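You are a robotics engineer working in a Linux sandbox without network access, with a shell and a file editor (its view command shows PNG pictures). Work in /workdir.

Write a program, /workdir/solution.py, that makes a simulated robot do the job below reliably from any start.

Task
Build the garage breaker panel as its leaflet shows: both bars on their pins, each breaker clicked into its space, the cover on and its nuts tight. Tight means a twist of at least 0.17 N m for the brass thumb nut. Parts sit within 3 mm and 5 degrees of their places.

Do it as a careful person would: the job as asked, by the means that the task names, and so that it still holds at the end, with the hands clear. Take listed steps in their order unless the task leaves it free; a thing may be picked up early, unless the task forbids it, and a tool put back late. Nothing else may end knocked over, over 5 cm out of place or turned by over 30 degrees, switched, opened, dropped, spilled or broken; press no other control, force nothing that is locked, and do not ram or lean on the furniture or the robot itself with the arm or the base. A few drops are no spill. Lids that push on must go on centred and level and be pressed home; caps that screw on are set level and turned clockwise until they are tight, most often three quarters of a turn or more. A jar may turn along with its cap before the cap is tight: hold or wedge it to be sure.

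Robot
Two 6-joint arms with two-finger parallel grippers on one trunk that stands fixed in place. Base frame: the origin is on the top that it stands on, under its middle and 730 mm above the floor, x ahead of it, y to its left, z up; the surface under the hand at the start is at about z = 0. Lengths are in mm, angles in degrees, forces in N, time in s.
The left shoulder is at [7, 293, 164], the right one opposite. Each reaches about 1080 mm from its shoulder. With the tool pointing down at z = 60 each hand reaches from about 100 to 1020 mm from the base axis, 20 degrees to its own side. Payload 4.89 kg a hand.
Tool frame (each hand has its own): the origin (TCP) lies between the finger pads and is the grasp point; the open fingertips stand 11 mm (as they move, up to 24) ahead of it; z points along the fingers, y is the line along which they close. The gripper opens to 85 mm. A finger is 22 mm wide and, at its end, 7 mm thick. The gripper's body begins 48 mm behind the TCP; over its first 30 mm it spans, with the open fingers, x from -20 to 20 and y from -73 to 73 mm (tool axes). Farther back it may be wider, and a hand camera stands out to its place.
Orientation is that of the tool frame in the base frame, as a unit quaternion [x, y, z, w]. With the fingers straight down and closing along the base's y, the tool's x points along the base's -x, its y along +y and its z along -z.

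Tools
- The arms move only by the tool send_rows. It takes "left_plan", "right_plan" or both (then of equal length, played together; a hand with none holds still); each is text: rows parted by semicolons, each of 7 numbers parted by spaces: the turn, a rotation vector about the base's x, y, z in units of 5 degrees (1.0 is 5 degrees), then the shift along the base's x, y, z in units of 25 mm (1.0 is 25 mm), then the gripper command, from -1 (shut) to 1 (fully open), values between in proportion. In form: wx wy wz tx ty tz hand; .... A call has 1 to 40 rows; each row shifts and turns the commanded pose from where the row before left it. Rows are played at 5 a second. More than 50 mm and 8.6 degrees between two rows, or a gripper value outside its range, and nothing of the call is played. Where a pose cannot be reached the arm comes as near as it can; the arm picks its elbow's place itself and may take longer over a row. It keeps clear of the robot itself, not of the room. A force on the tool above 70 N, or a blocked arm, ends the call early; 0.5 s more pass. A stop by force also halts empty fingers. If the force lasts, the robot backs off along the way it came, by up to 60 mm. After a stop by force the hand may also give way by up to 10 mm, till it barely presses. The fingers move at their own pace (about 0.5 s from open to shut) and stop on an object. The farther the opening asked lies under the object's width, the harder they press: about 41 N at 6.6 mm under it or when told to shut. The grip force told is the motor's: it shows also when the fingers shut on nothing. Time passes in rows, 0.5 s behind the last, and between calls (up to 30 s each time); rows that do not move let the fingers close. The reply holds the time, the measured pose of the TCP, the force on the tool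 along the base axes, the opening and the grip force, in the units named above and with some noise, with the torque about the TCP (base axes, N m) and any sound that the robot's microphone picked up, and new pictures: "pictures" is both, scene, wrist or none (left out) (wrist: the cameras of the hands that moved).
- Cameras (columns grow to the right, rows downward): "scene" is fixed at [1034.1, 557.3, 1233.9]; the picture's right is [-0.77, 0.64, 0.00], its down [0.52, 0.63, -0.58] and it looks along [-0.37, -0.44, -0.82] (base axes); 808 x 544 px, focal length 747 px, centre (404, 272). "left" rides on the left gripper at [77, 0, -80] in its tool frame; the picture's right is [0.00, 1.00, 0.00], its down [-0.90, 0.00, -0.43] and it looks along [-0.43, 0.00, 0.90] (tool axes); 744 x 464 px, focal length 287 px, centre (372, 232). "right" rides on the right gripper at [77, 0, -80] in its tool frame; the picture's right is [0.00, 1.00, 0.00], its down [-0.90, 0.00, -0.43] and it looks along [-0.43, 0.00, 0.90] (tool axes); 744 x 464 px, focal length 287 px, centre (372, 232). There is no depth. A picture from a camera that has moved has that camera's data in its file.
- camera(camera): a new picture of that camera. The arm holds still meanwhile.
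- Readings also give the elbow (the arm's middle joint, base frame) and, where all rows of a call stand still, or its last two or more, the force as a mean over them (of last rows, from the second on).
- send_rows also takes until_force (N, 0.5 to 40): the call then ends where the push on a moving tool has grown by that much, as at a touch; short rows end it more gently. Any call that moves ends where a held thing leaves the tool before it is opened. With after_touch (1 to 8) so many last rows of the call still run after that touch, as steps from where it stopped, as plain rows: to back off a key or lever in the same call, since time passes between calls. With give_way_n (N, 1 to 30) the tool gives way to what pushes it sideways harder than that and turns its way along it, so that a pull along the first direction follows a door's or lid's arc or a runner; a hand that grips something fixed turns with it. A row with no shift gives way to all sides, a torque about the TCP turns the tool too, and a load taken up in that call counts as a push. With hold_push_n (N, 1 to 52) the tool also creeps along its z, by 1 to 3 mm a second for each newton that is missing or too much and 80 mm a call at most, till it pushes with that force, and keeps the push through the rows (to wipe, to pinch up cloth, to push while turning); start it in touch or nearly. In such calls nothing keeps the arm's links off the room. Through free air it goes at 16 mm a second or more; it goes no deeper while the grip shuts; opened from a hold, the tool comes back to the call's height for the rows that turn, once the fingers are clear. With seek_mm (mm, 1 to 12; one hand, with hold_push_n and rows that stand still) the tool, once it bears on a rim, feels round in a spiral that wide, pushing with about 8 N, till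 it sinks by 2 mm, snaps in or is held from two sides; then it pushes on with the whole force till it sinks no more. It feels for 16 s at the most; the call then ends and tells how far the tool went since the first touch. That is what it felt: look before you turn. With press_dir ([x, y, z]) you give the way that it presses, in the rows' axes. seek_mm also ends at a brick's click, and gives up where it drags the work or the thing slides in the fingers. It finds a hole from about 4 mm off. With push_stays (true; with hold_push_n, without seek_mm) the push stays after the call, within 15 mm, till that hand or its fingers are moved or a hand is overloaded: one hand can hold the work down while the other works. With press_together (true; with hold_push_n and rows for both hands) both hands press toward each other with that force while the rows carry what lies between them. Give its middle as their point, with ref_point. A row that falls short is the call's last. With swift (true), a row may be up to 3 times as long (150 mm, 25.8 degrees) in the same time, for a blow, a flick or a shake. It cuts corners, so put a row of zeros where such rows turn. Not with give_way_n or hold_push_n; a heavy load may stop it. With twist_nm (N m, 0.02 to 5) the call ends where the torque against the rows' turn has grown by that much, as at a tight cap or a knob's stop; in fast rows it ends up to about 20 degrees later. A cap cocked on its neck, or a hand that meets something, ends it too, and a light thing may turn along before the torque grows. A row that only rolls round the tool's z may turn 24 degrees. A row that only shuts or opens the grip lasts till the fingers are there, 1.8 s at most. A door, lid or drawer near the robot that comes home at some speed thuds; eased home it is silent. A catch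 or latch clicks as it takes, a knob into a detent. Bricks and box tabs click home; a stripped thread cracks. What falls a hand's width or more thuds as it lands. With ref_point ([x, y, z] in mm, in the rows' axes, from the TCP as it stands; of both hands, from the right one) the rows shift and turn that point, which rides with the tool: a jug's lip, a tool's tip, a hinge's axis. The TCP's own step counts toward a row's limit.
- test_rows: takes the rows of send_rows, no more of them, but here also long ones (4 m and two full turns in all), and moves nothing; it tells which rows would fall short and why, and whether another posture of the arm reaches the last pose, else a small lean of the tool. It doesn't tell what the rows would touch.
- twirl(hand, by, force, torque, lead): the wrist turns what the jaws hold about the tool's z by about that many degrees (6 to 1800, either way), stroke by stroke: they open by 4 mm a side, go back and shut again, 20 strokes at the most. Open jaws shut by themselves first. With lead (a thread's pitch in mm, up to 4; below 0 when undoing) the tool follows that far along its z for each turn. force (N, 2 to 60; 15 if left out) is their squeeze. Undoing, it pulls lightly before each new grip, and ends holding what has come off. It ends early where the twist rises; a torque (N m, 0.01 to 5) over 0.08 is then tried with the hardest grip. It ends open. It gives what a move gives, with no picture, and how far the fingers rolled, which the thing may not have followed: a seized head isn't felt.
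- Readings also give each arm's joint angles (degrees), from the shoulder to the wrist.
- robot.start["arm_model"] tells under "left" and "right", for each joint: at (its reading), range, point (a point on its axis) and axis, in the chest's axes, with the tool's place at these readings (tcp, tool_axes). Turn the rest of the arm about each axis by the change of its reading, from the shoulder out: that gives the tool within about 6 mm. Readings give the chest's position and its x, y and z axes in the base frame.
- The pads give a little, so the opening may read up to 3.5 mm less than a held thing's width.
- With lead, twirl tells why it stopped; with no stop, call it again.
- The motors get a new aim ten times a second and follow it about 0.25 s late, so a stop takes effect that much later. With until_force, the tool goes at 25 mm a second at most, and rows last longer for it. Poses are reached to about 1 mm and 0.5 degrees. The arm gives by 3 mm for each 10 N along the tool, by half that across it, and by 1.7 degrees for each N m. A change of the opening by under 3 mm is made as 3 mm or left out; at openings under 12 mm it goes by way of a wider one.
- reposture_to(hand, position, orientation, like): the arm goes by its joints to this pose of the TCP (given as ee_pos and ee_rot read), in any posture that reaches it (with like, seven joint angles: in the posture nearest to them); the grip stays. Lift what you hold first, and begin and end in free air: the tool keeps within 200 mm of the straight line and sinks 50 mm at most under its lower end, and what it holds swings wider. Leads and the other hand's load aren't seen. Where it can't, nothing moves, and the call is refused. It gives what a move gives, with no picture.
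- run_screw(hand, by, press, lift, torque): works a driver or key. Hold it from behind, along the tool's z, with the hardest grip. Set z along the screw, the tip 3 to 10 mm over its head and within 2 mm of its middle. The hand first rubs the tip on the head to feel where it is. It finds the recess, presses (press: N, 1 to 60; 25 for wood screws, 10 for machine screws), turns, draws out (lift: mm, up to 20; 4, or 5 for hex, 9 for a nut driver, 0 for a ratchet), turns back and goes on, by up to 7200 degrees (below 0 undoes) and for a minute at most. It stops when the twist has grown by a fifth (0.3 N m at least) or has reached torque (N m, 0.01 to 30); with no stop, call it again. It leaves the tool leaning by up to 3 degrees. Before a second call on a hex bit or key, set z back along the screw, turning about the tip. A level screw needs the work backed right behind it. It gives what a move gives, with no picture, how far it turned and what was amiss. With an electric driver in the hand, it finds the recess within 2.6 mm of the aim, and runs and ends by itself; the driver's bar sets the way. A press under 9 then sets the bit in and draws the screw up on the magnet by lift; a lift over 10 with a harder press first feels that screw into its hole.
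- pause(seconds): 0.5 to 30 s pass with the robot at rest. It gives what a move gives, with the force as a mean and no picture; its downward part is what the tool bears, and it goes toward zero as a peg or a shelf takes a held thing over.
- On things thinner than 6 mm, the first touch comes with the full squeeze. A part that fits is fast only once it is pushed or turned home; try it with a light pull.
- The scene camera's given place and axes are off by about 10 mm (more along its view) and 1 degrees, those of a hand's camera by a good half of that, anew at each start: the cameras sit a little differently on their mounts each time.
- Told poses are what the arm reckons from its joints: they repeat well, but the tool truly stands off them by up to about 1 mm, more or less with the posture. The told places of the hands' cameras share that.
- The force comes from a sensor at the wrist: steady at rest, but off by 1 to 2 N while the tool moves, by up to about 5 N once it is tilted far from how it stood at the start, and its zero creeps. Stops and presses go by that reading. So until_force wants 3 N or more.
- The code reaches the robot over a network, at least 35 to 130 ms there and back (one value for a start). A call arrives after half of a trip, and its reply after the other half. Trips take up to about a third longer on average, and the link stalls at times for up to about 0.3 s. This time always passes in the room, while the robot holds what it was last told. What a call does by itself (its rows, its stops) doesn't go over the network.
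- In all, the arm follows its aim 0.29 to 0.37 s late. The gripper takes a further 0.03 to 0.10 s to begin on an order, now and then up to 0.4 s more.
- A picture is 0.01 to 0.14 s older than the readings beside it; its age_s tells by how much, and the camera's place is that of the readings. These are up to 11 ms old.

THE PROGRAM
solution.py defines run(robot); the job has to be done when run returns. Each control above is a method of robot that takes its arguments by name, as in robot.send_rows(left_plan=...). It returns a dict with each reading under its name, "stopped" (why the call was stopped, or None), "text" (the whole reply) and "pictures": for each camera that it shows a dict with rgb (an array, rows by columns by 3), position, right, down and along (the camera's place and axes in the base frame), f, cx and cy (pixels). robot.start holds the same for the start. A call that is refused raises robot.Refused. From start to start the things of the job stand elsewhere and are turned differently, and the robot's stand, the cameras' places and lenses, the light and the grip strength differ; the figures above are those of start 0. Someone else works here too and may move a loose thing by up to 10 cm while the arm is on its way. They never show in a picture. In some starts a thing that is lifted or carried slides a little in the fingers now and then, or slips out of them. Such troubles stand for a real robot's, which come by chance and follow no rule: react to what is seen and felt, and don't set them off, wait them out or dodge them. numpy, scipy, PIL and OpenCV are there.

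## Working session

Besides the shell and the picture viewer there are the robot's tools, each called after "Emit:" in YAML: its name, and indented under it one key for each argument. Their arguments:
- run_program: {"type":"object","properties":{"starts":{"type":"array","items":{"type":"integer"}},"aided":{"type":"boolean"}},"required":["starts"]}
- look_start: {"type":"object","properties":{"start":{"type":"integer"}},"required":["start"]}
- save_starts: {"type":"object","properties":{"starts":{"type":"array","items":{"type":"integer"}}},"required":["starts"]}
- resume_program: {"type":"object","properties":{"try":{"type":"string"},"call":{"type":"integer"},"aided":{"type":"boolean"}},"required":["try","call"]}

Start 0 reads:
clock: 0.0
left_ee_pos: [556.8, 68.3, 348.3]
left_ee_rot: [0.0, 1.0, 0.0, 0.001]
left_contact_force: [0.0, 0.1, 0.1]
left_torque: [-0.01, 0.01, 0.0]
left_grip_width: 85.2
left_gripper_force: 0.1
left_joint angles: [22.6, 13.8, 0.0, 74.2, 88.1, 90.0, 22.6]
left_elbow: [150.9, 375.2, 577.0]
right_ee_pos: [596.9, -491.2, 349.9]
right_ee_rot: [0.0, 1.0, 0.0, 0.0]
right_contact_force: [0.1, 0.2, -0.1]
right_torque: [-0.05, 0.02, 0.01]
right_grip_width: 85.2
right_gripper_force: 0.0
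right_joint angles: [-21.9, 4.5, 0.0, 84.9, 89.4, 90.0, -21.9]
right_elbow: [93.0, -425.9, 587.9]
chest position: [0.1, 0.0, 163.9]
chest axes: [[1.0, -0.0002, 0.0], [0.0002, 1.0, 0.0], [0.0, 0.0, 1.0]]
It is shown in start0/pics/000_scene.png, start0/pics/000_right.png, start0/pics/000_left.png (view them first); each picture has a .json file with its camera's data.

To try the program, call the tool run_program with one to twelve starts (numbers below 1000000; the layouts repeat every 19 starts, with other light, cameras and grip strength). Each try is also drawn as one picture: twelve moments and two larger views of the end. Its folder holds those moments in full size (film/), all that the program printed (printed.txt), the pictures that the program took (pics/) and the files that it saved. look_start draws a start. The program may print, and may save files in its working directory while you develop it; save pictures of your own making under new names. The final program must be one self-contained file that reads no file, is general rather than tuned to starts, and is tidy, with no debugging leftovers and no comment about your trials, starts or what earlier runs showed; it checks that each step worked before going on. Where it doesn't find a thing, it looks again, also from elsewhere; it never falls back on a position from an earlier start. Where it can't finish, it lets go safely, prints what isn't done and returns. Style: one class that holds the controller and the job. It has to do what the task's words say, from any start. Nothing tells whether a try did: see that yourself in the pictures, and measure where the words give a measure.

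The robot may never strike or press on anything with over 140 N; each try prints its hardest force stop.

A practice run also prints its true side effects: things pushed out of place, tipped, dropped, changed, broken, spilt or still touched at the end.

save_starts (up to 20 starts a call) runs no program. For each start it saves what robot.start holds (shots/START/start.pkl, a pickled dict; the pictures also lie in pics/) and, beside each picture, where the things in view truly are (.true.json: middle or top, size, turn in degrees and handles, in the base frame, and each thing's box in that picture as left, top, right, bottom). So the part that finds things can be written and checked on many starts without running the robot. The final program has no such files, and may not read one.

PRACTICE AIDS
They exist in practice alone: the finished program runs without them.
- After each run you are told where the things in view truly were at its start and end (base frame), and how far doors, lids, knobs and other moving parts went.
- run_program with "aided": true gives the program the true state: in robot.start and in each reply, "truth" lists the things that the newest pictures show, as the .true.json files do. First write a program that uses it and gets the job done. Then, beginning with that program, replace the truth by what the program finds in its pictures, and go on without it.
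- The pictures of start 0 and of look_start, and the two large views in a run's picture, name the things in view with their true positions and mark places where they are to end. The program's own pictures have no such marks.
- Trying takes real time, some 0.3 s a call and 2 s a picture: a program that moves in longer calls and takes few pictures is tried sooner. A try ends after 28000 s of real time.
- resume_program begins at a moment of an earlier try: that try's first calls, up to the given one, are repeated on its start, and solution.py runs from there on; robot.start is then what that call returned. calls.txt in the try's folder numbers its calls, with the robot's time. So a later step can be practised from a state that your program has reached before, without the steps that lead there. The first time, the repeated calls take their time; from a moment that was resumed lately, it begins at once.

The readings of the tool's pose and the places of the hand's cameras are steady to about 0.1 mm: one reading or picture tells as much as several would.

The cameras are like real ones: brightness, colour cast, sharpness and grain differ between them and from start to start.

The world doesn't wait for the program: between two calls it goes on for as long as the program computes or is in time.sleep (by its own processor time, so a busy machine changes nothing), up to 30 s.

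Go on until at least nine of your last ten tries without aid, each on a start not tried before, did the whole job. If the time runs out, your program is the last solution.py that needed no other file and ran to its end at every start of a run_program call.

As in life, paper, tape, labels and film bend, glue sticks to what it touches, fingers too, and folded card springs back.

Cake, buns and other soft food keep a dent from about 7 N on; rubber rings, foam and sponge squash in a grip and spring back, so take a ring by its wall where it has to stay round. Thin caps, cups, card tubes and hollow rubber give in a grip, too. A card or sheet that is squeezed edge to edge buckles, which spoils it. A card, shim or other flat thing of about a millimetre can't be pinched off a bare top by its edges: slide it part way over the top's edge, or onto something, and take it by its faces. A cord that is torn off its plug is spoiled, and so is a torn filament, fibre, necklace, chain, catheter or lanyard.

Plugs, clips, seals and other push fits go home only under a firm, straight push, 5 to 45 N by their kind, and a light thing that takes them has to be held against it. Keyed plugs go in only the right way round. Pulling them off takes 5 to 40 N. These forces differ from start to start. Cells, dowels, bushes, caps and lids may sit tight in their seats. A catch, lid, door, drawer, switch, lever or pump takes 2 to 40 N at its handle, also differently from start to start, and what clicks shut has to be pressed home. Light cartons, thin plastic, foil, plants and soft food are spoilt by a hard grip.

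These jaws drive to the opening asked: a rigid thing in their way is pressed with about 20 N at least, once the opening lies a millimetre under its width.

```bash
cd /workdir; ls -laR . | head -50; cat start0/pics/*.json; nproc; free -g; python3 -c "import cv2, scipy, numpy; print(cv2.__version__, scipy.__version__, numpy.__version__)"
```

```text
.:
total 16
drwxr-xr-x  4 agent agent 4096 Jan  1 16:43 .
drwxr-xr-x 22 root  root  4096 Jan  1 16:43 ..
drwxr-xr-x  2 agent agent 4096 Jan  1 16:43 pics
drwxr-xr-x  3 agent agent 4096 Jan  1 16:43 start0

./pics:
total 8
drwxr-xr-x 2 agent agent 4096 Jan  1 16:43 .
drwxr-xr-x 4 agent agent 4096 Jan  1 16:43 ..

./start0:
total 12
drwxr-xr-x 3 agent agent 4096 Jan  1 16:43 .
drwxr-xr-x 4 agent agent 4096 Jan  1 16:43 ..
drwxr-xr-x 2 agent agent 4096 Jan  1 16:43 pics

./start0/pics:
total 1552
drwxr-xr-x 2 agent agent   4096 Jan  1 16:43 .
drwxr-xr-x 3 agent agent   4096 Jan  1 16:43 ..
-rw-r--r-- 1 agent agent    192 Jan  1  1970 000_left.json
-rw-r--r-- 1 agent agent 533260 Jan  1  1970 000_left.png
-rw-r--r-- 1 agent agent    190 Jan  1  1970 000_right.json
-rw-r--r-- 1 agent agent 396142 Jan  1  1970 000_right.png
-rw-r--r-- 1 agent agent    197 Jan  1  1970 000_scene.json
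-rw-r--r-- 1 agent agent 633252 Jan  1  1970 000_scene.png
{"position": [480.2, 68.2, 428.7], "right": [-0.0007, 1.0, -0.0008], "down": [0.9026, 0.001, 0.4305], "along": [0.4305, -0.0005, -0.9026], "f": 287.0, "cx": 372.0, "cy": 232.0, "age_s": 0.027}{"position": [520.0, -491.0, 429.6], "right": [-0.0003, 1.0, 0.0], "down": [0.9031, 0.0003, 0.4294], "along": [0.4294, 0.0001, -0.9031], "f": 287.0, "cx": 372.0, "cy": 232.0, "age_s": 0.042}{"position": [1034.1, 557.3, 1233.9], "right": [-0.7675, 0.6411, 0.0], "down": [0.5238, 0.6271, -0.5766], "along": [-0.3696, -0.4425, -0.8171], "f": 747.3, "cx": 404.0, "cy": 272.0, "age_s": 0.111}2
               total        used        free      shared  buff/cache   available
Mem:               3           0           3           0           0           3
Swap:              0           0           0
4.12.0 1.16.1 2.3.5
```

View /workdir/start0/pics/000_scene.png

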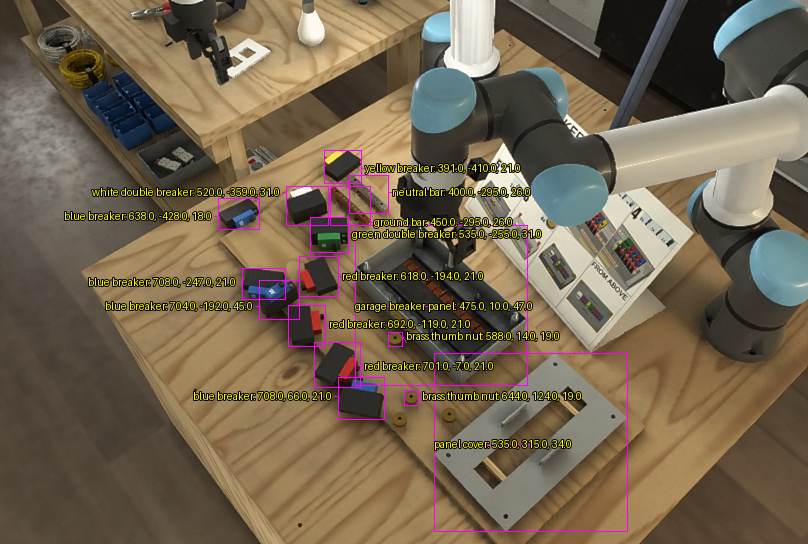

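View /workdir/start0/pics/000_right.png

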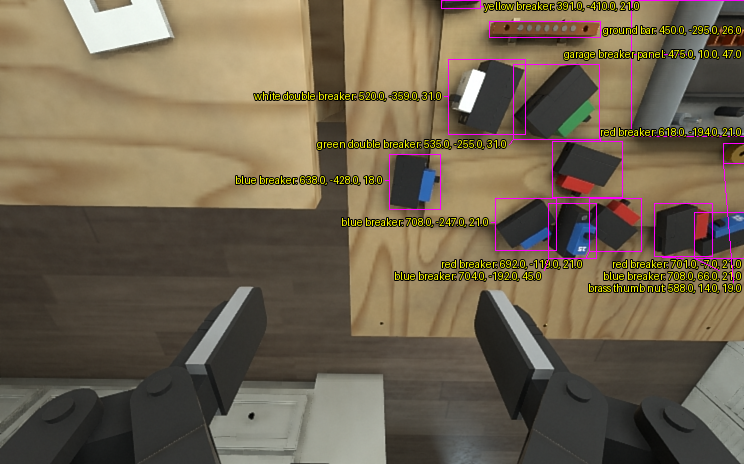

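View /workdir/start0/pics/000_left.png

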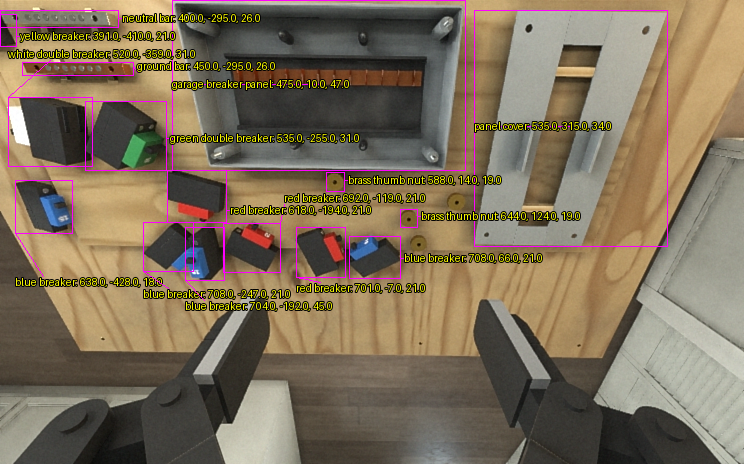

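Emit:
save_starts:
  starts: [0,1,2,3,4,5,6,7,8,9,10,11,12,13,14,15,16,17,18]

```text
shots/0: start.pkl, pics/000_scene.true.json, pics/000_right.true.json, pics/000_left.true.json
shots/1: start.pkl, pics/000_scene.true.json, pics/000_right.true.json, pics/000_left.true.json
shots/2: start.pkl, pics/000_scene.true.json, pics/000_right.true.json, pics/000_left.true.json
shots/3: start.pkl, pics/000_scene.true.json, pics/000_right.true.json, pics/000_left.true.json
shots/4: start.pkl, pics/000_scene.true.json, pics/000_right.true.json, pics/000_left.true.json
shots/5: start.pkl, pics/000_scene.true.json, pics/000_right.true.json, pics/000_left.true.json
shots/6: start.pkl, pics/000_scene.true.json, pics/000_right.true.json, pics/000_left.true.json
shots/7: start.pkl, pics/000_scene.true.json, pics/000_right.true.json, pics/000_left.true.json
shots/8: start.pkl, pics/000_scene.true.json, pics/000_right.true.json, pics/000_left.true.json
shots/9: start.pkl, pics/000_scene.true.json, pics/000_right.true.json, pics/000_left.true.json
shots/10: start.pkl, pics/000_scene.true.json, pics/000_right.true.json, pics/000_left.true.json
shots/11: start.pkl, pics/000_scene.true.json, pics/000_right.true.json, pics/000_left.true.json
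shots/12: start.pkl, pics/000_scene.true.json, pics/000_right.true.json, pics/000_left.true.json
shots/13: start.pkl, pics/000_scene.true.json, pics/000_right.true.json, pics/000_left.true.json
shots/14: start.pkl, pics/000_scene.true.json, pics/000_right.true.json, pics/000_left.true.json
shots/15: start.pkl, pics/000_scene.true.json, pics/000_right.true.json, pics/000_left.true.json
shots/16: start.pkl, pics/000_scene.true.json, pics/000_right.true.json, pics/000_left.true.json
shots/17: start.pkl, pics/000_scene.true.json, pics/000_right.true.json, pics/000_left.true.json
shots/18: start.pkl, pics/000_scene.true.json, pics/000_right.true.json, pics/000_left.true.json
```

```bash
cd /workdir; ls -R shots/0; cat shots/0/pics/000_scene.true.json; echo; python3 -c "
import pickle
s=pickle.load(open('shots/0/start.pkl','rb'))
for k,v in s.items():
    if k=='pictures':
        for c,p in v.items(): print(c,{a:(b if a!='rgb' else b.shape) for a,b in p.items()})
    else: print(k,':',v)
"
```

```text
shots/0:
pics
start.pkl

shots/0/pics:
000_left.json
000_left.png
000_left.true.json
000_right.json
000_right.png
000_right.true.json
000_scene.json
000_scene.png
000_scene.true.json
{"time_s": 0.0, "things": [{"name": "garage breaker panel", "centre": [475.0, 10.0, 47.0], "size": [300.0, 170.0, 70.0], "yaw": 90.0, "tilt": 0, "foot_top_z": [12.0, 82.0], "box": [355, 225, 527, 385]}, {"name": "neutral bar", "centre": [400.0, -295.0, 26.0], "size": [120.0, 12.0, 13.0], "yaw": 90.0, "tilt": 0, "foot_top_z": [19.0, 32.0], "box": [349, 175, 388, 213]}, {"name": "ground bar", "centre": [450.0, -295.0, 26.0], "size": [120.0, 12.0, 13.0], "yaw": 90.0, "tilt": 0, "foot_top_z": [19.0, 32.0], "box": [330, 186, 370, 225]}, {"name": "panel cover", "centre": [535.0, 315.0, 34.0], "size": [300.0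, 170.0, 20.0], "yaw": 180.0, "tilt": 0, "foot_top_z": [24.0, 44.0], "box": [434, 353, 627, 531]}, {"name": "white double breaker", "centre": [520.0, -359.0, 31.0], "size": [38.0, 74.0, 66.0], "yaw": -113.0, "tilt": 90, "foot_top_z": [12.0, 50.0], "box": [286, 186, 328, 225]}, {"name": "blue breaker", "centre": [638.0, -428.0, 18.0], "size": [19.0, 74.0, 66.0], "yaw": -95.0, "tilt": 75, "foot_top_z": [0.0, 35.0], "box": [218, 198, 259, 229]}, {"name": "red breaker", "centre": [701.0, -7.0, 21.0], "size": [19.0, 74.0, 66.0], "yaw": -1.0, "tilt": 90, "foot_top_z": [12.0, 31.0], "box": [314, 342, 360, 387]}, {"name": "blue breaker", "centre": [708.0, -247.0, 21.0], "size": [19.0, 74.0, 66.0], "yaw": 1.0, "tilt": 90, "foot_top_z": [12.0, 31.0], "box": [242, 268, 285, 299]}, {"name": "yellow breaker", "centre": [391.0, -410.0, 21.0], "size": [19.0, 74.0, 66.0], "yaw": -90.0, "tilt": 90, "foot_top_z": [12.0, 31.0], "box": [324, 150, 361, 183]}, {"name": "green double breaker", "centre": [535.0, -255.0, 31.0], "size": [38.0, 74.0, 66.0], "yaw": 83.0, "tilt": 90, "foot_top_z": [12.0, 50.0], "box": [310, 217, 348, 252]}, {"name": "red breaker", "centre": [692.0, -119.0, 21.0], "size": [19.0, 74.0, 66.0], "yaw": 25.0, "tilt": 90, "foot_top_z": [12.0, 31.0], "box": [288, 305, 325, 346]}, {"name": "blue breaker", "centre": [708.0, 66.0, 21.0], "size": [19.0, 74.0, 66.0], "yaw": 0.0, "tilt": 79, "foot_top_z": [0.0, 42.0], "box": [338, 377, 384, 419]}, {"name": "red breaker", "centre": [618.0, -194.0, 21.0], "size": [19.0, 74.0, 66.0], "yaw": -24.0, "tilt": 90, "foot_top_z": [12.0, 31.0], "box": [299, 256, 338, 296]}, {"name": "blue breaker", "centre": [704.0, -192.0, 45.0], "size": [19.0, 74.0, 66.0], "yaw": -91.0, "tilt": 0, "foot_top_z": [12.0, 78.0], "box": [259, 280, 299, 319]},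 {"name": "brass thumb nut", "centre": [644.0, 124.0, 19.0], "size": [25.0, 25.0, 14.0], "yaw": -121.0, "tilt": 0, "foot_top_z": [12.0, 26.0], "box": [404, 390, 418, 405]}, {"name": "brass thumb nut", "centre": [588.0, 14.0, 19.0], "size": [25.0, 25.0, 14.0], "yaw": -90.0, "tilt": 0, "foot_top_z": [12.0, 26.0], "box": [388, 332, 402, 346]}]}
stopped : None
text : clock: 0.0
left_ee_pos: [556.8, 68.3, 348.3]
left_ee_rot: [0.0, 1.0, 0.0, 0.001]
left_contact_force: [0.0, 0.1, 0.1]
left_torque: [-0.01, 0.01, 0.0]
left_grip_width: 85.2
left_gripper_force: 0.1
left_joint angles: [22.6, 13.8, 0.0, 74.2, 88.1, 90.0, 22.6]
left_elbow: [150.9, 375.2, 577.0]
right_ee_pos: [596.9, -491.2, 349.9]
right_ee_rot: [0.0, 1.0, 0.0, 0.0]
right_contact_force: [0.1, 0.2, -0.1]
right_torque: [-0.05, 0.02, 0.01]
right_grip_width: 85.2
right_gripper_force: 0.0
right_joint angles: [-21.9, 4.5, 0.0, 84.9, 89.4, 90.0, -21.9]
right_elbow: [93.0, -425.9, 587.9]
chest position: [0.1, 0.0, 163.9]
chest axes: [[1.0, -0.0002, 0.0], [0.0002, 1.0, 0.0], [0.0, 0.0, 1.0]]
clock : 0.0
left_ee_pos : [556.8, 68.3, 348.3]
left_ee_rot : [0.0, 1.0, 0.0, 0.001]
left_contact_force : [0.0, 0.1, 0.1]
left_torque : [-0.01, 0.01, 0.0]
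left_grip_width : 85.2
left_gripper_force : 0.1
left_joint angles : [22.6, 13.8, 0.0, 74.2, 88.1, 90.0, 22.6]
left_elbow : [150.9, 375.2, 577.0]
right_ee_pos : [596.9, -491.2, 349.9]
right_ee_rot : [0.0, 1.0, 0.0, 0.0]
right_contact_force : [0.1, 0.2, -0.1]
right_torque : [-0.05, 0.02, 0.01]
right_grip_width : 85.2
right_gripper_force : 0.0
right_joint angles : [-21.9, 4.5, 0.0, 84.9, 89.4, 90.0, -21.9]
right_elbow : [93.0, -425.9, 587.9]
chest position : [0.1, 0.0, 163.9]
chest axes : [[1.0, -0.0002, 0.0], [0.0002, 1.0, 0.0], [0.0, 0.0, 1.0]]
scene {'position': array([1034.1,  557.3, 1233.9]), 'right': array([-0.7675,  0.6411,  0.    ]), 'down': array([ 0.5238,  0.6271, -0.5766]), 'along': array([-0.3696, -0.4425, -0.8171]), 'f': 747.3, 'cx': 404.0, 'cy': 272.0, 'age_s': 0.111, 'rgb': (544, 808, 3)}
right {'position': array([ 520. , -491. ,  429.6]), 'right': array([-3.e-04,  1.e+00,  0.e+00]), 'down': array([9.031e-01, 3.000e-04, 4.294e-01]), 'along': array([ 4.294e-01,  1.000e-04, -9.031e-01]), 'f': 287.0, 'cx': 372.0, 'cy': 232.0, 'age_s': 0.042, 'rgb': (464, 744, 3)}
left {'position': array([480.2,  68.2, 428.7]), 'right': array([-7.e-04,  1.e+00, -8.e-04]), 'down': array([0.9026, 0.001 , 0.4305]), 'along': array([ 4.305e-01, -5.000e-04, -9.026e-01]), 'f': 287.0, 'cx': 372.0, 'cy': 232.0, 'age_s': 0.027, 'rgb': (464, 744, 3)}
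arm_model : {'left': {'at': [22.56, 13.84, 0.01, 74.2, 88.11, 90.01, 22.59], 'range': [[-170.0, 170.0], [-95.0, 112.0], [0.0, 0.0], [2.0, 164.0], [-66.0, 273.0], [-170.0, 170.0], [-175.0, 175.0]], 'point': [[60.0, 420.0, 0.0], [7.1, 292.6, 0.0], [7.1, 292.6, 0.0], [151.2, 374.5, 412.7], [513.0, 224.3, 426.1], [464.3, 107.0, 426.1], [556.8, 68.6, 326.3]], 'axis': [[0.0, 0.0, -1.0], [0.3836, 0.9235, 0.0], [0.0, 0.0, 0.0], [0.3836, 0.9235, 0.0], [-0.3836, -0.9235, 0.0], [0.9235, -0.3836, 0.0013], [-0.0013, 0.0003, 1.0]], 'slides': [False, False, False, False, False, False, False], 'tcp': [556.9, 68.6, 184.2], 'tool_axes': [[-1.0, -0.0006, -0.0013], [-0.0006, 1.0, -0.0003], [0.0013, -0.0003, -1.0]]}, 'right': {'at': [-21.87, 4.47, 0.0, 84.91, 89.38, 89.98, -21.87], 'range': [[-170.0, 170.0], [-95.0, 112.0], [0.0, 0.0], [2.0, 164.0], [-66.0, 273.0], [-170.0, 170.0], [-175.0, 175.0]], 'point': [[60.0, -420.0, 0.0], [111.4, -291.9, 0.0], [111.4, -291.9, 0.0], [93.3, -425.8, 423.7], [457.1, -571.9, 428.0], [504.4, -454.0, 428.0], [597.2, -491.2, 328.0]], 'axis': [[0.0, 0.0, 1.0], [0.3725, 0.928, 0.0], [0.0, 0.0, 0.0], [0.3725, 0.928, 0.0], [-0.3725, -0.928, 0.0], [-0.928, 0.3725, 0.0], [0.0002, 0.0004, -1.0]], 'slides': [False, False, False, False, False, False, False], 'tcp': [597.2, -491.2, 186.0], 'tool_axes': [[-1.0, 0.0, -0.0002], [0.0, 1.0, 0.0004], [0.0002, 0.0004, -1.0]]}}
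```

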